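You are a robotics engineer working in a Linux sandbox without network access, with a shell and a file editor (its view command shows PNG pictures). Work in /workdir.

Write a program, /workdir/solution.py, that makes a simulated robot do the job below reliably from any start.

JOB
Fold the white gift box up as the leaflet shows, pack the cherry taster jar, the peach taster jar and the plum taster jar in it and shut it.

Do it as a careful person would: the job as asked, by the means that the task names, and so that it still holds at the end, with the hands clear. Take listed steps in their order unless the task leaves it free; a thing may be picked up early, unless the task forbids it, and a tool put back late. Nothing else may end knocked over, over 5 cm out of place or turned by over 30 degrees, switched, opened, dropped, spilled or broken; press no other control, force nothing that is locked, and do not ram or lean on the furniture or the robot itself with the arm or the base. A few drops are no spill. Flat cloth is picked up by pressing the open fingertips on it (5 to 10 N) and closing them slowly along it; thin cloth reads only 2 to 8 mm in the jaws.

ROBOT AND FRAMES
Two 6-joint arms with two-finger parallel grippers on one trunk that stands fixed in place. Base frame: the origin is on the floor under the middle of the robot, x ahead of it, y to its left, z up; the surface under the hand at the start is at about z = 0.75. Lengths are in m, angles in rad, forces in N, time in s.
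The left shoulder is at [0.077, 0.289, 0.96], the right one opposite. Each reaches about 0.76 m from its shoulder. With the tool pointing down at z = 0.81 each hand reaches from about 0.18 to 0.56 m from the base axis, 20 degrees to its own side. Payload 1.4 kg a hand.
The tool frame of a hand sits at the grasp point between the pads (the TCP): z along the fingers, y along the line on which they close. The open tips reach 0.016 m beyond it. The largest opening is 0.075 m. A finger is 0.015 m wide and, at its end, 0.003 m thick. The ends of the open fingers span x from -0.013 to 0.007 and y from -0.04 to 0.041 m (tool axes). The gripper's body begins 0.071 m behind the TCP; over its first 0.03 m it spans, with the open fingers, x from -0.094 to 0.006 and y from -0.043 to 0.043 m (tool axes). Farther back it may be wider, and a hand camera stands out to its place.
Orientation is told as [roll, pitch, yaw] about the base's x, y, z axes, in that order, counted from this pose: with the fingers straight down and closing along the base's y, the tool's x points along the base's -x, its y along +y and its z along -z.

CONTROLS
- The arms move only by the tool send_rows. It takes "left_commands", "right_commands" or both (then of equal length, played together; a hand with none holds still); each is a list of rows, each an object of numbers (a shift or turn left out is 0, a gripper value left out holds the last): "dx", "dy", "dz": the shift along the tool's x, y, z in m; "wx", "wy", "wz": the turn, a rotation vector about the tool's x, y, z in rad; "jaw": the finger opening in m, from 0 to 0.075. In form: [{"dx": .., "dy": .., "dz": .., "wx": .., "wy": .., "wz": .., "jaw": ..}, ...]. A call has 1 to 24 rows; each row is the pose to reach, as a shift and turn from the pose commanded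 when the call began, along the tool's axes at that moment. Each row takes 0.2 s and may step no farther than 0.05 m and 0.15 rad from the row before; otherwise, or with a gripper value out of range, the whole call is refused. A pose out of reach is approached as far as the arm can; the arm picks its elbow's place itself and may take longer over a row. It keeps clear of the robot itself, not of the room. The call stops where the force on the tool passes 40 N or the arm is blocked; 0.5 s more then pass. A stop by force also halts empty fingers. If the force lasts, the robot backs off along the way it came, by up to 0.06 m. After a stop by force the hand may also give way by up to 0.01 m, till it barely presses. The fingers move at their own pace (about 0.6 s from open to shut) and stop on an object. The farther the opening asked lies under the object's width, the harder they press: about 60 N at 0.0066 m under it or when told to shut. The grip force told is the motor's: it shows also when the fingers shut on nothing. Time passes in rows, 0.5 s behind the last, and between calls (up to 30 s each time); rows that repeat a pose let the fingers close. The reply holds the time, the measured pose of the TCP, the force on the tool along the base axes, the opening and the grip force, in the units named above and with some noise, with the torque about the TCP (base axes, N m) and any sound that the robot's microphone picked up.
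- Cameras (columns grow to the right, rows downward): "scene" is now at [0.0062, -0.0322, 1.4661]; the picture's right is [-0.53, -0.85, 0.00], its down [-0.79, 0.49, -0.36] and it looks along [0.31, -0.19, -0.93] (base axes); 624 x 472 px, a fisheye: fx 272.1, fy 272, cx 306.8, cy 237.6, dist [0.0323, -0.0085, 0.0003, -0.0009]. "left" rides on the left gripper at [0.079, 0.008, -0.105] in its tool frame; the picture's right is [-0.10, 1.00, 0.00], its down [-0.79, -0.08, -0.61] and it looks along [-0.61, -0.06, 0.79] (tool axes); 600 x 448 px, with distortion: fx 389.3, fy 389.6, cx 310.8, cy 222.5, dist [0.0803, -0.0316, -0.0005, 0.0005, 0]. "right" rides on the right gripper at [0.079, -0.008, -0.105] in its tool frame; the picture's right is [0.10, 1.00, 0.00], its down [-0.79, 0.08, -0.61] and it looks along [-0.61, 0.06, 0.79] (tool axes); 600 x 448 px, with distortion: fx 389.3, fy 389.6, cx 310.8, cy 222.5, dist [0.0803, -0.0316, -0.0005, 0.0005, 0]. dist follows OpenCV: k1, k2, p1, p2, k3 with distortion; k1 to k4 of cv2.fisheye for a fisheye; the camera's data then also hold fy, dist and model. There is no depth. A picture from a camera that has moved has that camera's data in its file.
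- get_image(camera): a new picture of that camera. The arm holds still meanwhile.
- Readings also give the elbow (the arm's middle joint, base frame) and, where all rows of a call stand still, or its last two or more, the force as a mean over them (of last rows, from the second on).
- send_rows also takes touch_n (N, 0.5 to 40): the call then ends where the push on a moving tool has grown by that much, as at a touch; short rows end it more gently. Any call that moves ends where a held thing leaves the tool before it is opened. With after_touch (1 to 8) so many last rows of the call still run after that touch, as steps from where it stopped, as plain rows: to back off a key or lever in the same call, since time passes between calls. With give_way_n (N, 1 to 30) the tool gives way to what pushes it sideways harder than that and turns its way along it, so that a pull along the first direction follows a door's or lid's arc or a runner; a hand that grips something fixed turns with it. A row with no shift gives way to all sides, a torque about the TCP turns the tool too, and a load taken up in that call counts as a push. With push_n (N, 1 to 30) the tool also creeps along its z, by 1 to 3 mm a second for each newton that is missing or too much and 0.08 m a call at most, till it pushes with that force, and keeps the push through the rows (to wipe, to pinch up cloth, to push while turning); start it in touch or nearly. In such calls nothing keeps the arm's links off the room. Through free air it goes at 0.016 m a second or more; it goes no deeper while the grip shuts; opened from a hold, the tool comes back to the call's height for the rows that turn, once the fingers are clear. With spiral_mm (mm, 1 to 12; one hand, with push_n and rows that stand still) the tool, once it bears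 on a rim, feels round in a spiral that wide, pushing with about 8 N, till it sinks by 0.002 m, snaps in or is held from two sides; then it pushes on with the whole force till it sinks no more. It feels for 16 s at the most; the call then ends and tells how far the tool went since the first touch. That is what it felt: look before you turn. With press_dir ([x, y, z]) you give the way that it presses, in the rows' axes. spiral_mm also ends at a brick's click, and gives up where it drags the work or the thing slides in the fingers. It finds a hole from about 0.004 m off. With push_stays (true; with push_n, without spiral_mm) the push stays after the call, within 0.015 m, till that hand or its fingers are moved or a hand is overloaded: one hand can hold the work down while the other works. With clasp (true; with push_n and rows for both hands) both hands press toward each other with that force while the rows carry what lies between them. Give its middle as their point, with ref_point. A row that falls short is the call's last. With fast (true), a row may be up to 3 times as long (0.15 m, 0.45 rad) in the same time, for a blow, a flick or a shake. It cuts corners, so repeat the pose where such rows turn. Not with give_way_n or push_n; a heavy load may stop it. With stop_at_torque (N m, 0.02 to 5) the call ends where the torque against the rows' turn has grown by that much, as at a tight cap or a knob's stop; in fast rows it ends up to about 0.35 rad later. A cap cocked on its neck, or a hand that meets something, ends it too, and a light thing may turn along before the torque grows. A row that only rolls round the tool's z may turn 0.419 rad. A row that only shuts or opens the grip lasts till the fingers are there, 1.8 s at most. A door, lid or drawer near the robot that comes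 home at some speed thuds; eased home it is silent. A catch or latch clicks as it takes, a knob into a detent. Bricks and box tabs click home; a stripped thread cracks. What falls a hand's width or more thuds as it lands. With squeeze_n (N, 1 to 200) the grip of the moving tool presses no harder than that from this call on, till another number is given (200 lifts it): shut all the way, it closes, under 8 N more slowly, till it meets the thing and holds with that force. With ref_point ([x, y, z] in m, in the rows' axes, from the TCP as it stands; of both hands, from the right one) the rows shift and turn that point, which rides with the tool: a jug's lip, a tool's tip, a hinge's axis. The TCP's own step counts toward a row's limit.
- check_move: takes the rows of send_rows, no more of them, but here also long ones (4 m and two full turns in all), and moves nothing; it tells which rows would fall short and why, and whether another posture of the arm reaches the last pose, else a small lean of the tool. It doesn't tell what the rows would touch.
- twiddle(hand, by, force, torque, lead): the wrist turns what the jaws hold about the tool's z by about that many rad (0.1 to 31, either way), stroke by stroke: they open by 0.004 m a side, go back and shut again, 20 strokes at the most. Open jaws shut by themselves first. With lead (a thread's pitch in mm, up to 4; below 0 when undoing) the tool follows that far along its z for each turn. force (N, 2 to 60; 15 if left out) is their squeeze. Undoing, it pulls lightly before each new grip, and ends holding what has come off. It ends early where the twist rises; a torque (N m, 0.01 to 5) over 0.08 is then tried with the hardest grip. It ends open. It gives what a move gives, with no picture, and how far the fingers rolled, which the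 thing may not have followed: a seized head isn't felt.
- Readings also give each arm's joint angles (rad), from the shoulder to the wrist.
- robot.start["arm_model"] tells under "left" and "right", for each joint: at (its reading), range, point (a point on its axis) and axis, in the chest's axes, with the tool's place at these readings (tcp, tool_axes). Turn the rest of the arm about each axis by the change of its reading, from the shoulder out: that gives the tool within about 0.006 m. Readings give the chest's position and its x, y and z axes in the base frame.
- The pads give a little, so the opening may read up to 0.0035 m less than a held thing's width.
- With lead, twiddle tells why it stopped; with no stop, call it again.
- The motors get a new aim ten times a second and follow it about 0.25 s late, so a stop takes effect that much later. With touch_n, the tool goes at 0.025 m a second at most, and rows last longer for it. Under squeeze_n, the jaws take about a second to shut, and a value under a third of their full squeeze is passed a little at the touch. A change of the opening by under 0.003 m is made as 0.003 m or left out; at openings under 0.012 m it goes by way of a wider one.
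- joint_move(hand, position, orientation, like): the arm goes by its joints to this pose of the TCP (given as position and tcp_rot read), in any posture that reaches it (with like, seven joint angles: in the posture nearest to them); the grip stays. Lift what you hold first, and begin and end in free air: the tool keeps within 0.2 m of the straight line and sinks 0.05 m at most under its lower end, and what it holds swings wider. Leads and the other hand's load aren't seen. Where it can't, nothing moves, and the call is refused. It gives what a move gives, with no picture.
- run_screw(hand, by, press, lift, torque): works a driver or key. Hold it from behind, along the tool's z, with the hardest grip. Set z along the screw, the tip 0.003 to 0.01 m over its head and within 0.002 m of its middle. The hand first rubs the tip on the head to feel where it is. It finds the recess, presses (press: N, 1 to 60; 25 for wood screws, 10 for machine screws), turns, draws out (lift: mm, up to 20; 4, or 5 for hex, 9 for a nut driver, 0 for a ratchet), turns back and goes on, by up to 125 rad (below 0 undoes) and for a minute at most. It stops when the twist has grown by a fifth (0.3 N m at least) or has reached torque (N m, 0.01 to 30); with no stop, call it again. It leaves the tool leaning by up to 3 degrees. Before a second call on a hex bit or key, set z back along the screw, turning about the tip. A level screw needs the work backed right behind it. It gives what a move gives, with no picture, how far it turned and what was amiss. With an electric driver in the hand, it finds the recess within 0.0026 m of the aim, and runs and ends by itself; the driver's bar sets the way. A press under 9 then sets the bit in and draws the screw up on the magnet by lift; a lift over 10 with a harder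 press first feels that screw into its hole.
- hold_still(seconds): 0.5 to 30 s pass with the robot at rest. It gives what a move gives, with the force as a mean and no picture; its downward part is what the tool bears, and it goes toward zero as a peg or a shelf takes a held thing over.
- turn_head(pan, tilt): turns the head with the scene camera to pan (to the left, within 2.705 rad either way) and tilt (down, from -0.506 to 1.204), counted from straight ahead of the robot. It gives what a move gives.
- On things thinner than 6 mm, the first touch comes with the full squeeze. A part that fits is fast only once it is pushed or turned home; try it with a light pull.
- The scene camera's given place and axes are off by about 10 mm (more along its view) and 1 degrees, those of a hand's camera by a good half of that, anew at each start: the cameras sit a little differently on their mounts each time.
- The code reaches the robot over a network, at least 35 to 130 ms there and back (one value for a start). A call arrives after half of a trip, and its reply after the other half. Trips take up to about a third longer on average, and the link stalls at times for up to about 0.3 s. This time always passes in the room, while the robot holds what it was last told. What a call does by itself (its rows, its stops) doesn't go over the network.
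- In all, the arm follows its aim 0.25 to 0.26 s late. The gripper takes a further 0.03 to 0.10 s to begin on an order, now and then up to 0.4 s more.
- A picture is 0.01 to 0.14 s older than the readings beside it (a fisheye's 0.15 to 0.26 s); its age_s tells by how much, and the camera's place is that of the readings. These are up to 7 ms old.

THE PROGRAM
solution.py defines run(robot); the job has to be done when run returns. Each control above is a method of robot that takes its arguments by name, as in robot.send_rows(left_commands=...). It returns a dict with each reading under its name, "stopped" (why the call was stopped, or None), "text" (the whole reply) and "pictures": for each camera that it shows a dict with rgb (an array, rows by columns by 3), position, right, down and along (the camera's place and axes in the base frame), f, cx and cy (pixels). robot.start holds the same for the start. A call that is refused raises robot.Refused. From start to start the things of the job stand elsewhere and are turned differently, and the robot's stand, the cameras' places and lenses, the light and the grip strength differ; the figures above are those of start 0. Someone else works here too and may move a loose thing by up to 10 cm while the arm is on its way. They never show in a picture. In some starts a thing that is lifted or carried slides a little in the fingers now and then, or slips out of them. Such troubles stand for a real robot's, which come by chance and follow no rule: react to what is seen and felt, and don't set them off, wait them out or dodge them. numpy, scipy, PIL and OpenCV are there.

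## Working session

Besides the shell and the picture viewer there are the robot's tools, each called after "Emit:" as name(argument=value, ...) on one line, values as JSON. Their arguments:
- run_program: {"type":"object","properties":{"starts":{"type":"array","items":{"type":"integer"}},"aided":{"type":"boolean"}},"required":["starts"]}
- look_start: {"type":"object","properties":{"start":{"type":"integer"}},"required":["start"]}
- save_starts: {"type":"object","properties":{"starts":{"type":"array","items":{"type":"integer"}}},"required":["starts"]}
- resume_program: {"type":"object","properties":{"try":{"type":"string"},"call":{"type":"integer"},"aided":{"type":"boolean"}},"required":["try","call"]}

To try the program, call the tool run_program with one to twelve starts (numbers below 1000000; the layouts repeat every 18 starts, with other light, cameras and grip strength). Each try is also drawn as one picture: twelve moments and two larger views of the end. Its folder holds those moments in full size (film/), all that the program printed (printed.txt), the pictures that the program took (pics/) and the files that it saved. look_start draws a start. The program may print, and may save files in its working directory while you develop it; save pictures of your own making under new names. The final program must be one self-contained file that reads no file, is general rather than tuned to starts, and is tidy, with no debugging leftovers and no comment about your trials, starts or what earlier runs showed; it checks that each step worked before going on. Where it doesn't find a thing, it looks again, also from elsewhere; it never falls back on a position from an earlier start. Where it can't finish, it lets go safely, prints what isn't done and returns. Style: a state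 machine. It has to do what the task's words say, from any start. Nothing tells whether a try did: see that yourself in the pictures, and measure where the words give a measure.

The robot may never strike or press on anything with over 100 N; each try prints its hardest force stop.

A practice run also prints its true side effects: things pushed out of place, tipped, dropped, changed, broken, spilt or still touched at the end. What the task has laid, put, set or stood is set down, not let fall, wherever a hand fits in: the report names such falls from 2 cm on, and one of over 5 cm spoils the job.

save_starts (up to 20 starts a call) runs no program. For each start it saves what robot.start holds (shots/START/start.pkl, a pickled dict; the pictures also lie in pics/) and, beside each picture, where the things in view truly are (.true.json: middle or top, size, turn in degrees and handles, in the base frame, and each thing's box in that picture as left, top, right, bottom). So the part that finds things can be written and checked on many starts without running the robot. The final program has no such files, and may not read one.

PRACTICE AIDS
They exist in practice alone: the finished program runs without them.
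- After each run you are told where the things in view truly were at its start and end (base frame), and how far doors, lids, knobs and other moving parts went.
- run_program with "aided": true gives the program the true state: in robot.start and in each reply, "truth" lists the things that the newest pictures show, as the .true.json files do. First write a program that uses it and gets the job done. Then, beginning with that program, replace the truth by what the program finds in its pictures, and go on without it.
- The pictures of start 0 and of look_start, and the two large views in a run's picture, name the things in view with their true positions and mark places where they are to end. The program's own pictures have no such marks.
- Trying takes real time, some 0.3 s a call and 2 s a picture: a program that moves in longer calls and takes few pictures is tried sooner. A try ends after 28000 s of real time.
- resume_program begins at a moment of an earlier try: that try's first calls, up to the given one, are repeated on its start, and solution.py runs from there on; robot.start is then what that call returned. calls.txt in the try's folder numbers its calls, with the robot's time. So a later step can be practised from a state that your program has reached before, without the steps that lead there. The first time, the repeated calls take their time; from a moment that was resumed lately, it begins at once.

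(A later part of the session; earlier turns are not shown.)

Emit:
run_program(starts=[172,173,174,175,176,177,178,179,180,181], aided=true)

```text
start 172: the program ran to its end; ended at 1700 s after 752 calls; force stops 0; side effects: none; picture: runs/092_start172/film.png
truly, at the start (base frame, m): white gift box middle [0.359, 0.254, 0.751], turned -78.0 degrees; cherry taster jar middle [0.501, -0.021, 0.773], turned -172.0 degrees; white gift box inside top [0.363, 0.255, 0.753], turned -78.0 degrees; peach taster jar middle [0.513, -0.1, 0.773], turned -172.0 degrees; plum taster jar middle [0.525, -0.179, 0.773], turned -172.0 degrees; white gift box right front ear middle [0.303, 0.128, 0.751], turned to -0.0 degrees (shut 90.0, open 0.0); white gift box front wall middle [0.279, 0.237, 0.751], turned to 0.0 degrees (shut 90.0, open 0.0); white gift box right outer wall middle [0.384, 0.133, 0.751], turned to -0.0 degrees (shut 90.0, open 0.0); white gift box right wall top middle [0.391, 0.1, 0.751], turned to -0.0 degrees (shut 90.0, open 0.0); white gift box right inner wall middle [0.398, 0.068, 0.751], turned to -0.0 degrees (shut 90.0, open 0.0); white gift box right back ear middle [0.461, 0.161, 0.751], turned to 0.0 degrees (shut 90.0, open 0.0); white gift box left front ear middle [0.257, 0.348, 0.751], turned to -0.0 degrees (shut 90.0, open 0.0); white gift box back wall middle [0.439, 0.271, 0.751], turned to -0.0 degrees (shut 90.0, open 0.0); white gift box left outer wall middle [0.333, 0.376, 0.751], turned to -0.0 degrees (shut 90.0, open 0.0); white gift box left wall top middle [0.326, 0.409, 0.751], turned to -0.0 degrees (shut 90.0, open 0.0); white gift box left back ear middle [0.415, 0.381, 0.751], turned to 0.0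 degrees (shut 90.0, open 0.0)
truly, at the end (base frame, m): white gift box left wall top middle [0.357, 0.092, 0.813], turned to 84.3 degrees (shut 90.0, open 0.0); white gift box right wall top middle [0.361, -0.088, 0.813], turned to 82.7 degrees (shut 90.0, open 0.0); white gift box left front ear middle [0.328, 0.091, 0.781], turned to 89.4 degrees (shut 90.0, open 0.0); white gift box left outer wall middle [0.357, 0.095, 0.782], turned to 89.6 degrees (shut 90.0, open 0.0); white gift box left inner wall middle [0.357, 0.088, 0.784], turned to 95.0 degrees (shut 90.0, open 0.0); white gift box right outer wall middle [0.361, -0.092, 0.782], turned to 89.6 degrees (shut 90.0, open 0.0); white gift box left lid wing middle [0.358, 0.083, 0.788], turned to 92.1 degrees (shut 90.0, open 0.0); white gift box right inner wall middle [0.361, -0.085, 0.784], turned to 96.6 degrees (shut 90.0, open 0.0); white gift box right lid wing middle [0.362, -0.08, 0.788], turned to 90.9 degrees (shut 90.0, open 0.0)
truly, parts that move: white gift box right front ear turns from 90 (shut) to 0 (open) degrees: -0 at the start, -72.1 to 166.4 on the way, 89.4 at the end; white gift box front wall turns from 90 (shut) to 0 (open) degrees: 0 at the start, -0.1 to 159.2 on the way, 89.2 at the end; white gift box right outer wall turns from 90 (shut) to 0 (open) degrees: -0 at the start, -0 to 90.4 on the way, 89.6 at the end; white gift box right wall top turns from 90 (shut) to 0 (open) degrees: -0 at the start, -0.1 to 98.8 on the way, 82.7 at the end; white gift box right inner wall turns from 90 (shut) to 0 (open) degrees: -0 at the start, -0 to 109.8 on the way, 96.6 at the end; white gift box right back ear turns from 90 (shut) to 0 (open) degrees: 0 at the start, -7.6 to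 154.7 on the way, 89.5 at the end; white gift box left front ear turns from 90 (shut) to 0 (open) degrees: -0 at the start, -72.1 to 171.9 on the way, 89.4 at the end; white gift box back wall turns from 90 (shut) to 0 (open) degrees: -0 at the start, -0 to 145 on the way, 91.2 at the end
END 1700 [] troubles 0 crashes 0

start 173: the program ran to its end; ended at 1507 s after 628 calls; force stops 0; side effects: jb plum was dropped, not set down; plum taster jar was let fall 14 cm into its place; picture: runs/092_start173/film.png
truly, at the start (base frame, m): white gift box middle [0.34, 0.17, 0.751], turned -64.0 degrees; cherry taster jar middle [0.503, -0.14, 0.773], turned 85.0 degrees; white gift box inside top [0.344, 0.171, 0.753], turned -64.0 degrees; peach taster jar middle [0.423, -0.134, 0.773], turned 85.0 degrees; plum taster jar middle [0.344, -0.127, 0.773], turned 85.0 degrees; white gift box front wall middle [0.267, 0.134, 0.751], turned to 0.0 degrees (shut 90.0, open 0.0); white gift box right front ear middle [0.317, 0.033, 0.751], turned to -0.0 degrees (shut 90.0, open 0.0); white gift box right outer wall middle [0.395, 0.058, 0.751], turned to -0.0 degrees (shut 90.0, open 0.0); white gift box back wall middle [0.414, 0.206, 0.751], turned to -0.0 degrees (shut 90.0, open 0.0); white gift box right wall top middle [0.41, 0.028, 0.751], turned to -0.0 degrees (shut 90.0, open 0.0); white gift box left front ear middle [0.218, 0.235, 0.751], turned to -0.0 degrees (shut 90.0, open 0.0); white gift box right back ear middle [0.462, 0.104, 0.751], turned to 0.0 degrees (shut 90.0, open 0.0); white gift box left outer wall middle [0.286, 0.281, 0.751], turned to -0.0 degrees (shut 90.0, open 0.0); white gift box right inner wall middle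 [0.424, -0.002, 0.751], turned to -0.0 degrees (shut 90.0, open 0.0); white gift box left back ear middle [0.363, 0.306, 0.751], turned to 0.0 degrees (shut 90.0, open 0.0); white gift box left wall top middle [0.271, 0.311, 0.751], turned to -0.0 degrees (shut 90.0, open 0.0)
truly, at the end (base frame, m): white gift box middle [0.371, 0.116, 0.751], turned 55.0 degrees; cherry taster jar middle [0.369, 0.11, 0.772], turned -160.0 degrees; peach taster jar middle [0.346, 0.074, 0.772], turned 3.0 degrees; plum taster jar middle [0.525, -0.059, 0.771], turned 128.0 degrees; white gift box right lid wing middle [0.389, 0.231, 0.863], turned to -0.5 degrees (shut 90.0, open 0.0); white gift box tuck flap middle [0.328, 0.146, 0.939], turned to -0.8 degrees (shut 90.0, open 0.0); white gift box lid middle [0.329, 0.145, 0.862], turned to -1.1 degrees (shut 90.0, open 0.0); white gift box back wall middle [0.329, 0.145, 0.782], turned to 90.6 degrees (shut 90.0, open 0.0); white gift box right inner wall middle [0.421, 0.186, 0.784], turned to 96.6 degrees (shut 90.0, open 0.0); white gift box left lid wing middle [0.269, 0.06, 0.862], turned to 0.2 degrees (shut 90.0, open 0.0); taster jar tray middle [0.423, -0.137, 0.755], turned 85.0 degrees; white gift box left wall top middle [0.319, 0.042, 0.813], turned to 83.9 degrees (shut 90.0, open 0.0); white gift box front wall middle [0.413, 0.086, 0.782], turned to 89.4 degrees (shut 90.0, open 0.0)
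truly, parts that move: white gift box front wall turns from 90 (shut) to 0 (open) degrees: 0 at the start, -0.1 to 158.7 on the way, 89.4 at the end; white gift box right front ear turns from 90 (shut) to 0 (open) degrees: -0 at the start, -70.6 to 168.2 on the way, 89.4 at the end; white gift box right outer wall turns from 90 (shut) to 0 (open) degrees: -0 at the start, -0 to 90.4 on the way, 89.6 at the end; white gift box back wall turns from 90 (shut) to 0 (open) degrees: -0 at the start, -0 to 145.4 on the way, 90.6 at the end; white gift box right wall top turns from 90 (shut) to 0 (open) degrees: -0 at the start, -0 to 99.1 on the way, 82.6 at the end; white gift box left front ear turns from 90 (shut) to 0 (open) degrees: -0 at the start, -70.6 to 171.8 on the way, 89.5 at the end; white gift box right back ear turns from 90 (shut) to 0 (open) degrees: 0 at the start, -8.7 to 147.5 on the way, 89.5 at the end; white gift box left outer wall turns from 90 (shut) to 0 (open) degrees: -0 at the start, -0 to 90.3 on the way, 89.6 at the end
END 1506 ['pack the plum jar', 'fold the right wing'] troubles 0 crashes 0

start 174: the program ran to its end; ended at 1509 s after 700 calls; force stops 0; side effects: none; picture: runs/092_start174/film.png
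truly, at the start (base frame, m): white gift box middle [0.473, 0.141, 0.751], turned -50.0 degrees; cherry taster jar middle [0.306, -0.165, 0.773], turned -83.0 degrees; white gift box inside top [0.476, 0.144, 0.753], turned -50.0 degrees; peach taster jar middle [0.385, -0.156, 0.773], turned -83.0 degrees; plum taster jar middle [0.465, -0.146, 0.773], turned -83.0 degrees; white gift box left front ear middle [0.339, 0.175, 0.751], turned to -0.0 degrees (shut 90.0, open 0.0); white gift box front wall middle [0.411, 0.088, 0.751], turned to 0.0 degrees (shut 90.0, open 0.0); white gift box left outer wall middle [0.393, 0.236, 0.751], turned to -0.0 degrees (shut 90.0, open 0.0); white gift box left wall top middle [0.371, 0.262, 0.751], turned to -0.0 degrees (shut 90.0, open 0.0); white gift box left inner wall middle [0.349, 0.287, 0.751], turned to -0.0 degrees (shut 90.0, open 0.0); taster jar tray middle [0.385, -0.156, 0.755], turned -83.0 degrees; white gift box left back ear middle [0.462, 0.279, 0.751], turned to 0.0 degrees (shut 90.0, open 0.0); white gift box right front ear middle [0.485, 0.003, 0.751], turned to -0.0 degrees (shut 90.0, open 0.0); white gift box back wall middle [0.536, 0.195, 0.751], turned to -0.0 degrees (shut 90.0, open 0.0); white gift box right outer wall middle [0.553, 0.047, 0.751], turned to -0.0 degrees (shut 90.0, open 0.0); white gift box right wall top middle [0.575, 0.021, 0.751], turned to -0.0 degrees (shut 90.0, open 0.0)
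truly, at the end (base frame, m): white gift box middle [0.402, 0.029, 0.751], turned -81.0 degrees; white gift box left wall top middle [0.388, 0.118, 0.812], turned to 94.7 degrees (shut 90.0, open 0.0); taster jar tray middle [0.385, -0.156, 0.755], turned -83.0 degrees; white gift box left front ear middle [0.359, 0.114, 0.781], turned to 89.4 degrees (shut 90.0, open 0.0); white gift box left outer wall middle [0.388, 0.122, 0.782], turned to 89.6 degrees (shut 90.0, open 0.0); white gift box left inner wall middle [0.389, 0.115, 0.782], turned to 84.6 degrees (shut 90.0, open 0.0); white gift box left lid wing middle [0.391, 0.11, 0.788], turned to 91.7 degrees (shut 90.0, open 0.0); white gift box right wall top middle [0.415, -0.06, 0.813], turned to 83.5 degrees (shut 90.0, open 0.0)
truly, parts that move: white gift box left front ear turns from 90 (shut) to 0 (open) degrees: -0 at the start, -73.1 to 172 on the way, 89.4 at the end; white gift box front wall turns from 90 (shut) to 0 (open) degrees: 0 at the start, 0 to 159.5 on the way, 89.3 at the end; white gift box left outer wall turns from 90 (shut) to 0 (open) degrees: -0 at the start, -0 to 90.3 on the way, 89.6 at the end; white gift box left wall top turns from 90 (shut) to 0 (open) degrees: -0 at the start, -0 to 99.1 on the way, 94.7 at the end; white gift box left inner wall turns from 90 (shut) to 0 (open) degrees: -0 at the start, -0 to 111.9 on the way, 84.6 at the end; white gift box left back ear turns from 90 (shut) to 0 (open) degrees: 0 at the start, -22.3 to 154 on the way, 89.5 at the end; white gift box right front ear turns from 90 (shut) to 0 (open) degrees: -0 at the start, -73.1 to 170 on the way, 89.4 at the end; white gift box back wall turns from 90 (shut) to 0 (open) degrees: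 -0 at the start, -0 to 146 on the way, 91.2 at the end
END 1508 [] troubles 0 crashes 0

start 175: the program ran to its end; ended at 1613 s after 735 calls; force stops 0; side effects: none; picture: runs/092_start175/film.png
truly, at the start (base frame, m): white gift box middle [0.332, 0.126, 0.751], turned -67.0 degrees; cherry taster jar middle [0.257, -0.329, 0.773], turned -27.0 degrees; white gift box inside top [0.335, 0.127, 0.753], turned -67.0 degrees; peach taster jar middle [0.293, -0.257, 0.773], turned -27.0 degrees; plum taster jar middle [0.33, -0.186, 0.773], turned -27.0 degrees; taster jar tray middle [0.293, -0.257, 0.755], turned -27.0 degrees; white gift box front wall middle [0.256, 0.094, 0.751], turned to 0.0 degrees (shut 90.0, open 0.0); white gift box right front ear middle [0.301, -0.009, 0.751], turned to -0.0 degrees (shut 90.0, open 0.0); white gift box right outer wall middle [0.38, 0.012, 0.751], turned to -0.0 degrees (shut 90.0, open 0.0); white gift box right wall top middle [0.393, -0.02, 0.751], turned to -0.0 degrees (shut 90.0, open 0.0); white gift box left front ear middle [0.214, 0.198, 0.751], turned to -0.0 degrees (shut 90.0, open 0.0); white gift box right inner wall middle [0.406, -0.05, 0.751], turned to -0.0 degrees (shut 90.0, open 0.0); white gift box back wall middle [0.408, 0.158, 0.751], turned to -0.0 degrees (shut 90.0, open 0.0); white gift box right back ear middle [0.45, 0.053, 0.751], turned to 0.0 degrees (shut 90.0, open 0.0); white gift box left outer wall middle [0.284, 0.24, 0.751], turned to -0.0 degrees (shut 90.0, open 0.0); white gift box left wall top middle [0.271, 0.271, 0.751], turned to -0.0 degrees (shut 90.0, open 0.0)
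truly, at the end (base frame, m): white gift box middle [0.387, 0.006, 0.751], turned -75.0 degrees; taster jar tray middle [0.293, -0.257, 0.755], turned -27.0 degrees; white gift box left wall top middle [0.364, 0.093, 0.812], turned to 94.7 degrees (shut 90.0, open 0.0); white gift box left outer wall middle [0.363, 0.097, 0.782], turned to 89.6 degrees (shut 90.0, open 0.0); white gift box left front ear middle [0.336, 0.086, 0.781], turned to 89.4 degrees (shut 90.0, open 0.0); white gift box left inner wall middle [0.365, 0.09, 0.782], turned to 84.6 degrees (shut 90.0, open 0.0); white gift box left lid wing middle [0.368, 0.085, 0.788], turned to 92.9 degrees (shut 90.0, open 0.0); white gift box right wall top middle [0.41, -0.081, 0.813], turned to 83.8 degrees (shut 90.0, open 0.0); white gift box right outer wall middle [0.411, -0.084, 0.782], turned to 89.6 degrees (shut 90.0, open 0.0); white gift box right inner wall middle [0.409, -0.077, 0.784], turned to 95.5 degrees (shut 90.0, open 0.0)
truly, parts that move: white gift box front wall turns from 90 (shut) to 0 (open) degrees: 0 at the start, 0 to 149.1 on the way, 89.2 at the end; white gift box right front ear turns from 90 (shut) to 0 (open) degrees: -0 at the start, -37.1 to 168.1 on the way, 89.4 at the end; white gift box right outer wall turns from 90 (shut) to 0 (open) degrees: -0 at the start, -0 to 90.3 on the way, 89.6 at the end; white gift box right wall top turns from 90 (shut) to 0 (open) degrees: -0 at the start, -0.6 to 98.8 on the way, 83.8 at the end; white gift box left front ear turns from 90 (shut) to 0 (open) degrees: -0 at the start, -37.1 to 169.2 on the way, 89.4 at the end; white gift box right inner wall turns from 90 (shut) to 0 (open) degrees: -0 at the start, -0.3 to 110.4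 on the way, 95.5 at the end; white gift box back wall turns from 90 (shut) to 0 (open) degrees: -0 at the start, -0 to 143.4 on the way, 91.2 at the end; white gift box right back ear turns from 90 (shut) to 0 (open) degrees: 0 at the start, -1.9 to 148.8 on the way, 89.4 at the end
END 1613 [] troubles 0 crashes 0

start 176: the program ran to its end; ended at 1443 s after 672 calls; force stops 0; side effects: none; picture: runs/092_start176/film.png
truly, at the start (base frame, m): white gift box middle [0.316, 0.113, 0.751], turned -94.0 degrees; cherry taster jar middle [0.324, -0.221, 0.773], turned -106.0 degrees; white gift box inside top [0.32, 0.113, 0.753], turned -94.0 degrees; peach taster jar middle [0.401, -0.243, 0.773], turned -106.0 degrees; plum taster jar middle [0.478, -0.265, 0.773], turned -106.0 degrees; white gift box right front ear middle [0.227, 0.007, 0.751], turned to -0.0 degrees (shut 90.0, open 0.0); white gift box right outer wall middle [0.307, -0.011, 0.751], turned to -0.0 degrees (shut 90.0, open 0.0); white gift box front wall middle [0.235, 0.119, 0.751], turned to 0.0 degrees (shut 90.0, open 0.0); white gift box right wall top middle [0.304, -0.045, 0.751], turned to -0.0 degrees (shut 90.0, open 0.0); white gift box right back ear middle [0.388, -0.005, 0.751], turned to 0.0 degrees (shut 90.0, open 0.0); white gift box right inner wall middle [0.302, -0.077, 0.751], turned to -0.0 degrees (shut 90.0, open 0.0); white gift box back wall middle [0.398, 0.107, 0.751], turned to -0.0 degrees (shut 90.0, open 0.0); white gift box left front ear middle [0.244, 0.231, 0.751], turned to -0.0 degrees (shut 90.0, open 0.0); white gift box left outer wall middle [0.326, 0.237, 0.751], turned to -0.0 degrees (shut 90.0, open 0.0);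 white gift box right lid wing middle [0.47, -0.004, 0.751], turned to 0.0 degrees (shut 90.0, open 0.0); white gift box lid middle [0.478, 0.101, 0.751], turned to -0.0 degrees (shut 90.0, open 0.0)
truly, at the end (base frame, m): taster jar tray middle [0.401, -0.243, 0.755], turned -106.0 degrees; white gift box left wall top middle [0.401, 0.108, 0.812], turned to 94.8 degrees (shut 90.0, open 0.0); white gift box left front ear middle [0.372, 0.104, 0.781], turned to 89.4 degrees (shut 90.0, open 0.0); white gift box left outer wall middle [0.4, 0.111, 0.782], turned to 89.6 degrees (shut 90.0, open 0.0); white gift box left inner wall middle [0.401, 0.104, 0.782], turned to 84.5 degrees (shut 90.0, open 0.0); white gift box left lid wing middle [0.403, 0.099, 0.788], turned to 93.0 degrees (shut 90.0, open 0.0); white gift box right wall top middle [0.427, -0.07, 0.813], turned to 86.8 degrees (shut 90.0, open 0.0); white gift box right outer wall middle [0.428, -0.074, 0.782], turned to 89.6 degrees (shut 90.0, open 0.0)
truly, parts that move: white gift box right front ear turns from 90 (shut) to 0 (open) degrees: -0 at the start, -73.8 to 164.9 on the way, 89.5 at the end; white gift box right outer wall turns from 90 (shut) to 0 (open) degrees: -0 at the start, -0 to 90 on the way, 89.6 at the end; white gift box front wall turns from 90 (shut) to 0 (open) degrees: 0 at the start, 0 to 159.7 on the way, 89.2 at the end; white gift box right wall top turns from 90 (shut) to 0 (open) degrees: -0 at the start, -0 to 97.9 on the way, 86.8 at the end; white gift box right back ear turns from 90 (shut) to 0 (open) degrees: 0 at the start, -21.4 to 155.7 on the way, 89.4 at the end; white gift box right inner wall turns from 90 (shut) to 0 (open) degrees: -0 at the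 start, -0 to 106 on the way, 92.5 at the end; white gift box back wall turns from 90 (shut) to 0 (open) degrees: -0 at the start, -0 to 145.5 on the way, 91.2 at the end; white gift box left front ear turns from 90 (shut) to 0 (open) degrees: -0 at the start, -73.8 to 171.9 on the way, 89.4 at the end
END 1442 [] troubles 0 crashes 0

start 177: the program ran to its end; ended at 1601 s after 736 calls; force stops 0; side effects: none; picture: runs/092_start177/film.png
truly, at the start (base frame, m): white gift box middle [0.421, 0.098, 0.751], turned -106.0 degrees; cherry taster jar middle [0.325, -0.253, 0.773], turned -69.0 degrees; white gift box inside top [0.425, 0.097, 0.753], turned -106.0 degrees; peach taster jar middle [0.4, -0.225, 0.773], turned -69.0 degrees; plum taster jar middle [0.475, -0.196, 0.773], turned -69.0 degrees; white gift box front wall middle [0.342, 0.121, 0.751], turned to 0.0 degrees (shut 90.0, open 0.0); taster jar tray middle [0.4, -0.225, 0.755], turned -69.0 degrees; white gift box right front ear middle [0.312, 0.013, 0.751], turned to -0.0 degrees (shut 90.0, open 0.0); white gift box right inner wall middle [0.367, -0.085, 0.751], turned to -0.0 degrees (shut 90.0, open 0.0); white gift box right outer wall middle [0.386, -0.021, 0.751], turned to -0.0 degrees (shut 90.0, open 0.0); white gift box right wall top middle [0.376, -0.053, 0.751], turned to -0.0 degrees (shut 90.0, open 0.0); white gift box left front ear middle [0.375, 0.229, 0.751], turned to -0.0 degrees (shut 90.0, open 0.0); white gift box back wall middle [0.5, 0.075, 0.751], turned to -0.0 degrees (shut 90.0, open 0.0); white gift box left outer wall middle [0.456, 0.217, 0.751], turned to -0.0 degrees (shut 90.0, open 0.0); white gift box right back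 ear middle [0.466, -0.033, 0.751], turned to 0.0 degrees (shut 90.0, open 0.0); white gift box left wall top middle [0.465, 0.25, 0.751], turned to -0.0 degrees (shut 90.0, open 0.0)
truly, at the end (base frame, m): white gift box middle [0.366, 0.07, 0.751], turned -113.0 degrees; taster jar tray middle [0.4, -0.225, 0.755], turned -69.0 degrees; white gift box left wall top middle [0.4, 0.153, 0.813], turned to 83.0 degrees (shut 90.0, open 0.0); white gift box left outer wall middle [0.402, 0.156, 0.782], turned to 89.6 degrees (shut 90.0, open 0.0); white gift box left inner wall middle [0.399, 0.15, 0.784], turned to 96.3 degrees (shut 90.0, open 0.0); white gift box front wall middle [0.318, 0.09, 0.782], turned to 89.2 degrees (shut 90.0, open 0.0); white gift box tuck flap middle [0.32, 0.089, 0.781], turned to 88.1 degrees (shut 90.0, open 0.0); white gift box lid middle [0.366, 0.07, 0.81], turned to 91.5 degrees (shut 90.0, open 0.0)
truly, parts that move: white gift box front wall turns from 90 (shut) to 0 (open) degrees: 0 at the start, 0 to 147.8 on the way, 89.2 at the end; white gift box right front ear turns from 90 (shut) to 0 (open) degrees: -0 at the start, -31.3 to 168.3 on the way, 89.4 at the end; white gift box right inner wall turns from 90 (shut) to 0 (open) degrees: -0 at the start, -0.1 to 110.7 on the way, 87.5 at the end; white gift box right outer wall turns from 90 (shut) to 0 (open) degrees: -0 at the start, -0 to 90.4 on the way, 89.6 at the end; white gift box right wall top turns from 90 (shut) to 0 (open) degrees: -0 at the start, -0 to 98.9 on the way, 91.9 at the end; white gift box left front ear turns from 90 (shut) to 0 (open) degrees: -0 at the start, -31.3 to 166.9 on the way, 89.4 at the end; white gift box back wall turns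 from 90 (shut) to 0 (open) degrees: -0 at the start, -0 to 146.6 on the way, 91.2 at the end; white gift box left outer wall turns from 90 (shut) to 0 (open) degrees: -0 at the start, -0 to 90.4 on the way, 89.6 at the end
END 1600 [] troubles 0 crashes 0

start 178: the program ran to its end; ended at 1592 s after 697 calls; force stops 0; side effects: none; picture: runs/092_start178/film.png
truly, at the start (base frame, m): white gift box middle [0.325, 0.271, 0.751], turned -96.0 degrees; cherry taster jar middle [0.452, -0.12, 0.773], turned 121.0 degrees; white gift box inside top [0.329, 0.271, 0.753], turned -96.0 degrees; peach taster jar middle [0.383, -0.161, 0.773], turned 121.0 degrees; plum taster jar middle [0.315, -0.202, 0.773], turned 121.0 degrees; white gift box right outer wall middle [0.312, 0.148, 0.751], turned to -0.0 degrees (shut 90.0, open 0.0); white gift box back wall middle [0.407, 0.263, 0.751], turned to -0.0 degrees (shut 90.0, open 0.0); white gift box right back ear middle [0.393, 0.151, 0.751], turned to 0.0 degrees (shut 90.0, open 0.0); white gift box front wall middle [0.244, 0.28, 0.751], turned to 0.0 degrees (shut 90.0, open 0.0); white gift box right front ear middle [0.233, 0.168, 0.751], turned to -0.0 degrees (shut 90.0, open 0.0); white gift box right wall top middle [0.309, 0.114, 0.751], turned to -0.0 degrees (shut 90.0, open 0.0); white gift box right inner wall middle [0.305, 0.082, 0.751], turned to -0.0 degrees (shut 90.0, open 0.0); white gift box lid middle [0.487, 0.254, 0.751], turned to -0.0 degrees (shut 90.0, open 0.0); white gift box right lid wing middle [0.476, 0.15, 0.751], turned to 0.0 degrees (shut 90.0, open 0.0); white gift box left outer wall middle [0.338, 0.395, 0.751], turned to -0.0 degrees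 (shut 90.0, open 0.0); white gift box left back ear middle [0.417, 0.375, 0.751], turned to 0.0 degrees (shut 90.0, open 0.0)
truly, at the end (base frame, m): white gift box middle [0.364, 0.045, 0.751], turned -81.0 degrees; white gift box left wall top middle [0.349, 0.134, 0.812], turned to 94.8 degrees (shut 90.0, open 0.0); white gift box left outer wall middle [0.349, 0.137, 0.782], turned to 89.6 degrees (shut 90.0, open 0.0); white gift box left front ear middle [0.32, 0.129, 0.781], turned to 89.4 degrees (shut 90.0, open 0.0); taster jar tray middle [0.383, -0.161, 0.755], turned 121.0 degrees; white gift box left inner wall middle [0.35, 0.13, 0.782], turned to 84.5 degrees (shut 90.0, open 0.0); white gift box left lid wing middle [0.352, 0.125, 0.788], turned to 91.4 degrees (shut 90.0, open 0.0); white gift box right wall top middle [0.379, -0.044, 0.813], turned to 89.2 degrees (shut 90.0, open 0.0); white gift box lid middle [0.364, 0.045, 0.81], turned to 91.4 degrees (shut 90.0, open 0.0); white gift box right outer wall middle [0.379, -0.047, 0.782], turned to 89.5 degrees (shut 90.0, open 0.0); white gift box front wall middle [0.313, 0.036, 0.782], turned to 89.2 degrees (shut 90.0, open 0.0); white gift box tuck flap middle [0.316, 0.037, 0.781], turned to 88.1 degrees (shut 90.0, open 0.0)
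truly, parts that move: white gift box right outer wall turns from 90 (shut) to 0 (open) degrees: -0 at the start, -0 to 90.4 on the way, 89.5 at the end; white gift box back wall turns from 90 (shut) to 0 (open) degrees: -0 at the start, -0 to 146.1 on the way, 91.2 at the end; white gift box right back ear turns from 90 (shut) to 0 (open) degrees: 0 at the start, -9.5 to 155 on the way, 89.4 at the end; white gift box front wall turns from 90 (shut) to 0 (open) degrees: 0 at the start, 0 to 159.9 on the way, 89.2 at the end; white gift box right front ear turns from 90 (shut) to 0 (open) degrees: -0 at the start, -74.6 to 169.5 on the way, 89.4 at the end; white gift box right wall top turns from 90 (shut) to 0 (open) degrees: -0 at the start, -0 to 99 on the way, 89.2 at the end; white gift box right inner wall turns from 90 (shut) to 0 (open) degrees: -0 at the start, -0 to 110.7 on the way, 90.1 at the end; white gift box lid turns from 90 (shut) to 0 (open) degrees: -0 at the start, -6.1 to 91.5 on the way, 91.4 at the end
END 1591 [] troubles 0 crashes 0

start 179: the program ran to its end; ended at 1650 s after 737 calls; force stops 0; side effects: none; picture: runs/092_start179/film.png
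truly, at the start (base frame, m): white gift box middle [0.38, 0.237, 0.751], turned -129.0 degrees; cherry taster jar middle [0.333, -0.125, 0.773], turned -104.0 degrees; white gift box inside top [0.384, 0.234, 0.753], turned -129.0 degrees; peach taster jar middle [0.411, -0.145, 0.773], turned -104.0 degrees; plum taster jar middle [0.488, -0.165, 0.773], turned -104.0 degrees; white gift box right outer wall middle [0.303, 0.14, 0.751], turned to -0.0 degrees (shut 90.0, open 0.0); white gift box front wall middle [0.317, 0.288, 0.751], turned to 0.0 degrees (shut 90.0, open 0.0); white gift box right front ear middle [0.247, 0.199, 0.751], turned to -0.0 degrees (shut 90.0, open 0.0); white gift box back wall middle [0.445, 0.186, 0.751], turned to -0.0 degrees (shut 90.0, open 0.0); white gift box right wall top middle [0.282, 0.114, 0.751], turned to -0.0 degrees (shut 90.0, open 0.0); white gift box right back ear middle [0.373, 0.099, 0.751], turned to 0.0 degrees (shut 90.0, open 0.0); white gift box right inner wall middle [0.261, 0.088, 0.751], turned to -0.0 degrees (shut 90.0, open 0.0); white gift box left outer wall middle [0.458, 0.334, 0.751], turned to -0.0 degrees (shut 90.0, open 0.0); white gift box left front ear middle [0.388, 0.375, 0.751], turned to -0.0 degrees (shut 90.0, open 0.0); white gift box lid middle [0.507, 0.135, 0.751], turned to -0.0 degrees (shut 90.0, open 0.0); white gift box right lid wing middle [0.442, 0.054, 0.751], turned to 0.0 degrees (shut 90.0, open 0.0)
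truly, at the end (base frame, m): white gift box left wall top middle [0.37, 0.145, 0.812], turned to 94.7 degrees (shut 90.0, open 0.0); white gift box left outer wall middle [0.369, 0.148, 0.782], turned to 89.6 degrees (shut 90.0, open 0.0); white gift box left front ear middle [0.341, 0.137, 0.781], turned to 89.4 degrees (shut 90.0, open 0.0); white gift box left inner wall middle [0.371, 0.141, 0.782], turned to 84.6 degrees (shut 90.0, open 0.0); white gift box left lid wing middle [0.373, 0.136, 0.788], turned to 93.1 degrees (shut 90.0, open 0.0); taster jar tray middle [0.411, -0.145, 0.755], turned -104.0 degrees; white gift box lid middle [0.393, 0.058, 0.81], turned to 91.4 degrees (shut 90.0, open 0.0); white gift box front wall middle [0.342, 0.044, 0.782], turned to 89.2 degrees (shut 90.0, open 0.0); white gift box tuck flap middle [0.345, 0.045, 0.781], turned to 88.1 degrees (shut 90.0, open 0.0)
truly, parts that move: white gift box right outer wall turns from 90 (shut) to 0 (open) degrees: -0 at the start, -0 to 90.4 on the way, 89.6 at the end; white gift box front wall turns from 90 (shut) to 0 (open) degrees: 0 at the start, 0 to 147.5 on the way, 89.2 at the end; white gift box right front ear turns from 90 (shut) to 0 (open) degrees: -0 at the start, -29.9 to 170.1 on the way, 89.4 at the end; white gift box back wall turns from 90 (shut) to 0 (open) degrees: -0 at the start, -0 to 145.5 on the way, 91.2 at the end; white gift box right wall top turns from 90 (shut) to 0 (open) degrees: -0 at the start, -0.1 to 98.7 on the way, 84.9 at the end; white gift box right back ear turns from 90 (shut) to 0 (open) degrees: 0 at the start, -8.3 to 156.8 on the way, 89.4 at the end; white gift box right inner wall turns from 90 (shut) to 0 (open) degrees: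 -0 at the start, -0 to 107.3 on the way, 94.4 at the end; white gift box left outer wall turns from 90 (shut) to 0 (open) degrees: -0 at the start, -0 to 90.4 on the way, 89.6 at the end
END 1650 [] troubles 0 crashes 0

start 180: the program ran to its end; ended at 1606 s after 711 calls; force stops 0; side effects: none; picture: runs/092_start180/film.png
truly, at the start (base frame, m): white gift box middle [0.439, 0.144, 0.751], turned 48.0 degrees; cherry taster jar middle [0.357, -0.165, 0.773], turned -96.0 degrees; white gift box inside top [0.437, 0.146, 0.753], turned 48.0 degrees; peach taster jar middle [0.437, -0.173, 0.773], turned -96.0 degrees; plum taster jar middle [0.517, -0.181, 0.773], turned -96.0 degrees; white gift box left back ear middle [0.304, 0.114, 0.751], turned to 0.0 degrees (shut 90.0, open 0.0); white gift box left lid wing middle [0.249, 0.175, 0.751], turned to 0.0 degrees (shut 90.0, open 0.0); white gift box left wall top middle [0.334, 0.026, 0.751], turned to -0.0 degrees (shut 90.0, open 0.0); white gift box left outer wall middle [0.357, 0.051, 0.751], turned to -0.0 degrees (shut 90.0, open 0.0); white gift box left inner wall middle [0.312, 0.002, 0.751], turned to -0.0 degrees (shut 90.0, open 0.0); white gift box back wall middle [0.378, 0.199, 0.751], turned to -0.0 degrees (shut 90.0, open 0.0); white gift box lid middle [0.319, 0.252, 0.751], turned to -0.0 degrees (shut 90.0, open 0.0); white gift box left front ear middle [0.424, 0.006, 0.751], turned to -0.0 degrees (shut 90.0, open 0.0); white gift box tuck flap middle [0.262, 0.303, 0.751], turned to -0.0 degrees (shut 90.0, open 0.0); white gift box front wall middle [0.5, 0.089, 0.751], turned to 0.0 degrees (shut 90.0, open 0.0); white gift box right lid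 wing middle [0.388, 0.33, 0.751], turned to 0.0 degrees (shut 90.0, open 0.0)
truly, at the end (base frame, m): white gift box middle [0.387, 0.081, 0.751], turned -114.0 degrees; white gift box left wall top middle [0.424, 0.163, 0.813], turned to 84.7 degrees (shut 90.0, open 0.0); white gift box left outer wall middle [0.425, 0.166, 0.782], turned to 89.6 degrees (shut 90.0, open 0.0); white gift box left inner wall middle [0.422, 0.16, 0.783], turned to 94.6 degrees (shut 90.0, open 0.0); white gift box front wall middle [0.34, 0.102, 0.782], turned to 89.2 degrees (shut 90.0, open 0.0); white gift box tuck flap middle [0.342, 0.101, 0.781], turned to 88.1 degrees (shut 90.0, open 0.0); taster jar tray middle [0.437, -0.173, 0.755], turned -96.0 degrees; white gift box lid middle [0.387, 0.081, 0.81], turned to 91.5 degrees (shut 90.0, open 0.0)
truly, parts that move: white gift box left back ear turns from 90 (shut) to 0 (open) degrees: 0 at the start, -21.4 to 158 on the way, 89.4 at the end; white gift box left lid wing turns from 90 (shut) to 0 (open) degrees: 0 at the start, 0 to 159 on the way, 94.7 at the end; white gift box left wall top turns from 90 (shut) to 0 (open) degrees: -0 at the start, -0 to 98.5 on the way, 84.7 at the end; white gift box left outer wall turns from 90 (shut) to 0 (open) degrees: -0 at the start, -0 to 90.1 on the way, 89.6 at the end; white gift box left inner wall turns from 90 (shut) to 0 (open) degrees: -0 at the start, -0 to 110.9 on the way, 94.6 at the end; white gift box back wall turns from 90 (shut) to 0 (open) degrees: -0 at the start, -0 to 145.6 on the way, 91.2 at the end; white gift box lid turns from 90 (shut) to 0 (open) degrees: -0 at the start, -6.4 to 91.5 on the way, 91.5 at the end; white gift box left front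 ear turns from 90 (shut) to 0 (open) degrees: -0 at the start, -38 to 172 on the way, 89.5 at the end
END 1606 [] troubles 0 crashes 0

start 181: the program ran to its end; ended at 1719 s after 776 calls; force stops 0; side effects: none; picture: runs/092_start181/film.png
truly, at the start (base frame, m): white gift box middle [0.388, 0.21, 0.751], turned -102.0 degrees; cherry taster jar middle [0.422, -0.252, 0.773], turned 51.0 degrees; white gift box inside top [0.392, 0.209, 0.753], turned -102.0 degrees; peach taster jar middle [0.359, -0.202, 0.773], turned 51.0 degrees; plum taster jar middle [0.297, -0.152, 0.773], turned 51.0 degrees; taster jar tray middle [0.359, -0.202, 0.755], turned 51.0 degrees; white gift box right inner wall middle [0.349, 0.023, 0.751], turned to -0.0 degrees (shut 90.0, open 0.0); white gift box right wall top middle [0.356, 0.055, 0.751], turned to -0.0 degrees (shut 90.0, open 0.0); white gift box right front ear middle [0.286, 0.116, 0.751], turned to -0.0 degrees (shut 90.0, open 0.0); white gift box right outer wall middle [0.363, 0.088, 0.751], turned to -0.0 degrees (shut 90.0, open 0.0); white gift box front wall middle [0.308, 0.226, 0.751], turned to 0.0 degrees (shut 90.0, open 0.0); white gift box right back ear middle [0.444, 0.083, 0.751], turned to 0.0 degrees (shut 90.0, open 0.0); white gift box right lid wing middle [0.526, 0.075, 0.751], turned to 0.0 degrees (shut 90.0, open 0.0); white gift box back wall middle [0.468, 0.193, 0.751], turned to -0.0 degrees (shut 90.0, open 0.0); white gift box left front ear middle [0.332, 0.336, 0.751], turned to -0.0 degrees (shut 90.0, open 0.0); white gift box left outer wall middle [0.413, 0.331, 0.751], turned to -0.0 degrees (shut 90.0, open 0.0)
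truly, at the end (base frame, m): white gift box middle [0.412, 0.024, 0.751], turned -81.0 degrees; taster jar tray middle [0.359, -0.202, 0.755], turned 51.0 degrees; white gift box left wall top middle [0.398, 0.113, 0.812], turned to 94.7 degrees (shut 90.0, open 0.0); white gift box left front ear middle [0.369, 0.108, 0.781], turned to 89.4 degrees (shut 90.0, open 0.0); white gift box left outer wall middle [0.397, 0.116, 0.782], turned to 89.6 degrees (shut 90.0, open 0.0); white gift box left inner wall middle [0.399, 0.109, 0.782], turned to 84.6 degrees (shut 90.0, open 0.0); white gift box left lid wing middle [0.401, 0.105, 0.788], turned to 90.1 degrees (shut 90.0, open 0.0); white gift box right wall top middle [0.427, -0.065, 0.813], turned to 86.5 degrees (shut 90.0, open 0.0)
truly, parts that move: white gift box right inner wall turns from 90 (shut) to 0 (open) degrees: -0 at the start, -0.1 to 111 on the way, 92.8 at the end; white gift box right wall top turns from 90 (shut) to 0 (open) degrees: -0 at the start, -0 to 99.3 on the way, 86.5 at the end; white gift box right front ear turns from 90 (shut) to 0 (open) degrees: -0 at the start, -74.8 to 167.9 on the way, 89.4 at the end; white gift box right outer wall turns from 90 (shut) to 0 (open) degrees: -0 at the start, -0 to 90.4 on the way, 89.6 at the end; white gift box front wall turns from 90 (shut) to 0 (open) degrees: 0 at the start, -0.1 to 160 on the way, 89.3 at the end; white gift box right back ear turns from 90 (shut) to 0 (open) degrees: 0 at the start, -9.1 to 152.6 on the way, 89.5 at the end; white gift box right lid wing turns from 90 (shut) to 0 (open) degrees: 0 at the start, -0.5 to 151.1 on the way, 89.9 at the end; white gift box back wall turns from 90 (shut) to 0 (open)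 degrees: -0 at the start, -0 to 145.8 on the way, 91.2 at the end
END 1718 [] troubles 0 crashes 0
```

```bash
cd /workdir; awk '/plan cherry/{on=1} on' runs/092_start173/log.txt | grep -v "look\|-- PLAN\|INSPECT" | sed 's/|.*//; s/; the commanded.*//' | cut -c1-125 | awk '/plan plum/{k++} k>0 || /do Ferry|plan /' | head -48;  grep -n "" runs/092_start173/calls.txt | sed -n '515,545p' | cut -d: -f2 | tr '\n' ';'
```

```text
1129 plan cherry: r cost 6 room 0.73 cpu 1 
1142 do Ferry r 0.29 -1.04 -0.03 0.02 0.56 0.38 0.11 0.95
1152 plan cherry: r cost 3 room 0.76 cpu 0 
1157 do Ferry r 0.29 -2.08 -0.03 0.02 0.47 0.38 0.11 0.95
1167 plan peach: r cost 5 room 0.80 cpu 2 
1174 do Ferry r 0.17 2.35 -0.03 0.02 0.79 0.38 0.11 0.95
1183 plan peach: r cost 3 room 0.80 cpu 0 
1188 do Ferry r 0.17 -0.61 -0.03 0.02 0.45 0.38 0.11 0.95
1203 plan plum: l cost 5 room 0.79 cpu 2 
1203 -- PICK_JAR n524 plum
1216 jar plum 0.00 [ 0.295 -0.19   0.754] true [[0.396, -0.116, 0.773]]
1216 -- SEEK_JAR n527 plum
1222 jar plum 0.50 [ 0.426 -0.115  0.754] true [[0.414, -0.112, 0.773]]
1227 jar plum 0.92 [ 0.426 -0.117  0.754] true [[0.414, -0.112, 0.773]]
1242 plan plum: l cost 5 room 0.73 cpu 1 
1242 -- PICK_JAR n537 plum
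1253 jar plum 0.74 [ 0.426 -0.118  0.754] true [[0.414, -0.112, 0.773]]
1253 do Ferry l 0.31 -0.87 -0.03 0.02 0.44 0.38 0.11 0.96
1257    . l -161,-167,17 F 0,0,0 g75 ft1/0 
1260    . l -162,-166,16 F 0,0,0 g41 ft2/1 
1262    . l -161,-162,54 F 0,1,3 g41 ft11/0 
1262 plan plum: l cost 3 room 0.77 cpu 0 
1262 -- PLACE_JAR n545 plum
1266 TEXT n546 heard: thud stopped in row 8 (left hand): the held thing left the tool
1270 -- SEEK_JAR n549 plum
1275 jar plum 0.00 [ 0.286 -0.258  0.754] true [[0.525, -0.059, 0.771]]
1275 jar plum 0.01 [0.447 0.211 0.75 ] true [[0.525, -0.059, 0.771]]
1284 jar plum 0.08 [ 0.302 -0.164  0.754] true [[0.525, -0.059, 0.771]]
1291 jar plum 0.00 [ 0.244 -0.031  0.753] true [[0.525, -0.059, 0.771]]
1295 jar plum 0.19 [ 0.343 -0.078  0.754] true [[0.525, -0.059, 0.771]]
1300 jar plum 0.08 [ 0.295 -0.164  0.754] true [[0.525, -0.059, 0.771]]
1305 jar plum 0.00 [ 0.364 -0.282  0.754] true [[0.525, -0.059, 0.771]]
1310 jar plum 0.00 [ 0.265 -0.144  0.75 ] true [[0.525, -0.059, 0.771]]
1310 -- SEEK_JAR n563 plum
1319 jar plum 0.00 [ 0.286 -0.258  0.754] true [[0.525, -0.059, 0.771]]
1319 jar plum 0.03 [0.33  0.266 0.75 ] true [[0.525, -0.059, 0.771]]
1328 jar plum 0.11 [ 0.327 -0.083  0.754] true [[0.525, -0.059, 0.771]]
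1335 jar plum 0.00 [ 0.244 -0.031  0.753] true [[0.525, -0.059, 0.771]]
1339 jar plum 0.07 [ 0.3   -0.167  0.754] true [[0.525, -0.059, 0.771]]
1343 jar plum 0.12 [ 0.313 -0.079  0.754] true [[0.525, -0.059, 0.771]]
1348 jar plum 0.00 [ 0.364 -0.282  0.754] true [[0.525, -0.059, 0.771]]
1355 jar plum 0.00 [ 0.265 -0.144  0.75 ] true [[0.525, -0.059, 0.771]]
1355 -- SEEK_JAR n578 plum
1365 jar plum 0.00 [ 0.286 -0.258  0.754] true [[0.525, -0.059, 0.771]]
1365 jar plum 0.03 [0.33  0.266 0.75 ] true [[0.525, -0.059, 0.771]]
1374 jar plum 0.08 [ 0.309 -0.144  0.754] true [[0.525, -0.059, 0.771]]
1380 jar plum 0.00 [ 0.244 -0.031  0.753] true [[0.525, -0.059, 0.771]]
1385 jar plum 0.00 [ 0.286 -0.258  0.754] true [[0.525, -0.059, 0.771]]
515 1192.3 s send_rows;516 1193.3 s send_rows;517 1194.3 s send_rows;518 1195.3 s send_rows;519 1196.7 s send_rows;520 1197.7 s send_rows;521 1200.0 s send_rows;522 1201.8 s send_rows;523 1203.4 s send_rows;524 1203.5 s get_image;525 1211.0 s send_rows;526 1216.3 s send_rows;527 1216.4 s get_image;528 1222.1 s send_rows;529 1222.2 s get_image;530 1227.9 s send_rows;531 1228.0 s get_image;532 1231.5 s get_image;533 1236.5 s send_rows;534 1242.0 s send_rows;535 1242.1 s get_image;536 1242.2 s get_image;537 1242.3 s get_image;538 1248.5 s send_rows;539 1253.0 s send_rows;540 1253.1 s get_image;541 1254.8 s send_rows;542 1256.4 s send_rows;543 1257.4 s send_rows;544 1260.8 s send_rows;545 1262.2 s send_rows;
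```

```bash
cd /workdir; ls; ls src; wc -l src/*.py; cat final.sh; ls runs | tail -20
```

```text
__pycache__
exp
final.sh
final_081.py
go.sh
last.sh
mk.sh
old
pics
runs
shots
show.sh
show2.sh
solution.py
src
src_073
src_074
src_075
src_076
src_080
src_081
src_081_pre
src_086
src_088
src_091
src_092
start0
surveys
tools
view
cal.py
cam.py
cell.py
dbg.py
find.py
geo.py
head.py
jobs.py
kin.py
look.py
main.py
motions.py
plan.py
rig.py
rig0.py
step.py
trace.py
track.py
    81 src/cal.py
    52 src/cam.py
   258 src/cell.py
   138 src/dbg.py
   115 src/find.py
   132 src/geo.py
     7 src/head.py
   124 src/jobs.py
   248 src/kin.py
   162 src/look.py
   400 src/main.py
   433 src/motions.py
   211 src/plan.py
   124 src/rig.py
   120 src/rig0.py
   146 src/step.py
   112 src/trace.py
   182 src/track.py
  3045 total
#!/bin/bash
cd /workdir; cat src/head.py src/kin.py src/cam.py src/geo.py src/track.py src/look.py src/find.py src/plan.py src/rig.py src/step.py src/motions.py src/jobs.py src/cal.py src/cell.py src/main.py > ${1:-solution.py}
python3 -m py_compile ${1:-solution.py}
091_start162
091_start163
091_start164
091_start165
091_start166
091_start167
091_start168
091_start169
091_start170
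091_start171
092_start172
092_start173
092_start174
092_start175
092_start176
092_start177
092_start178
092_start179
092_start180
092_start181
```

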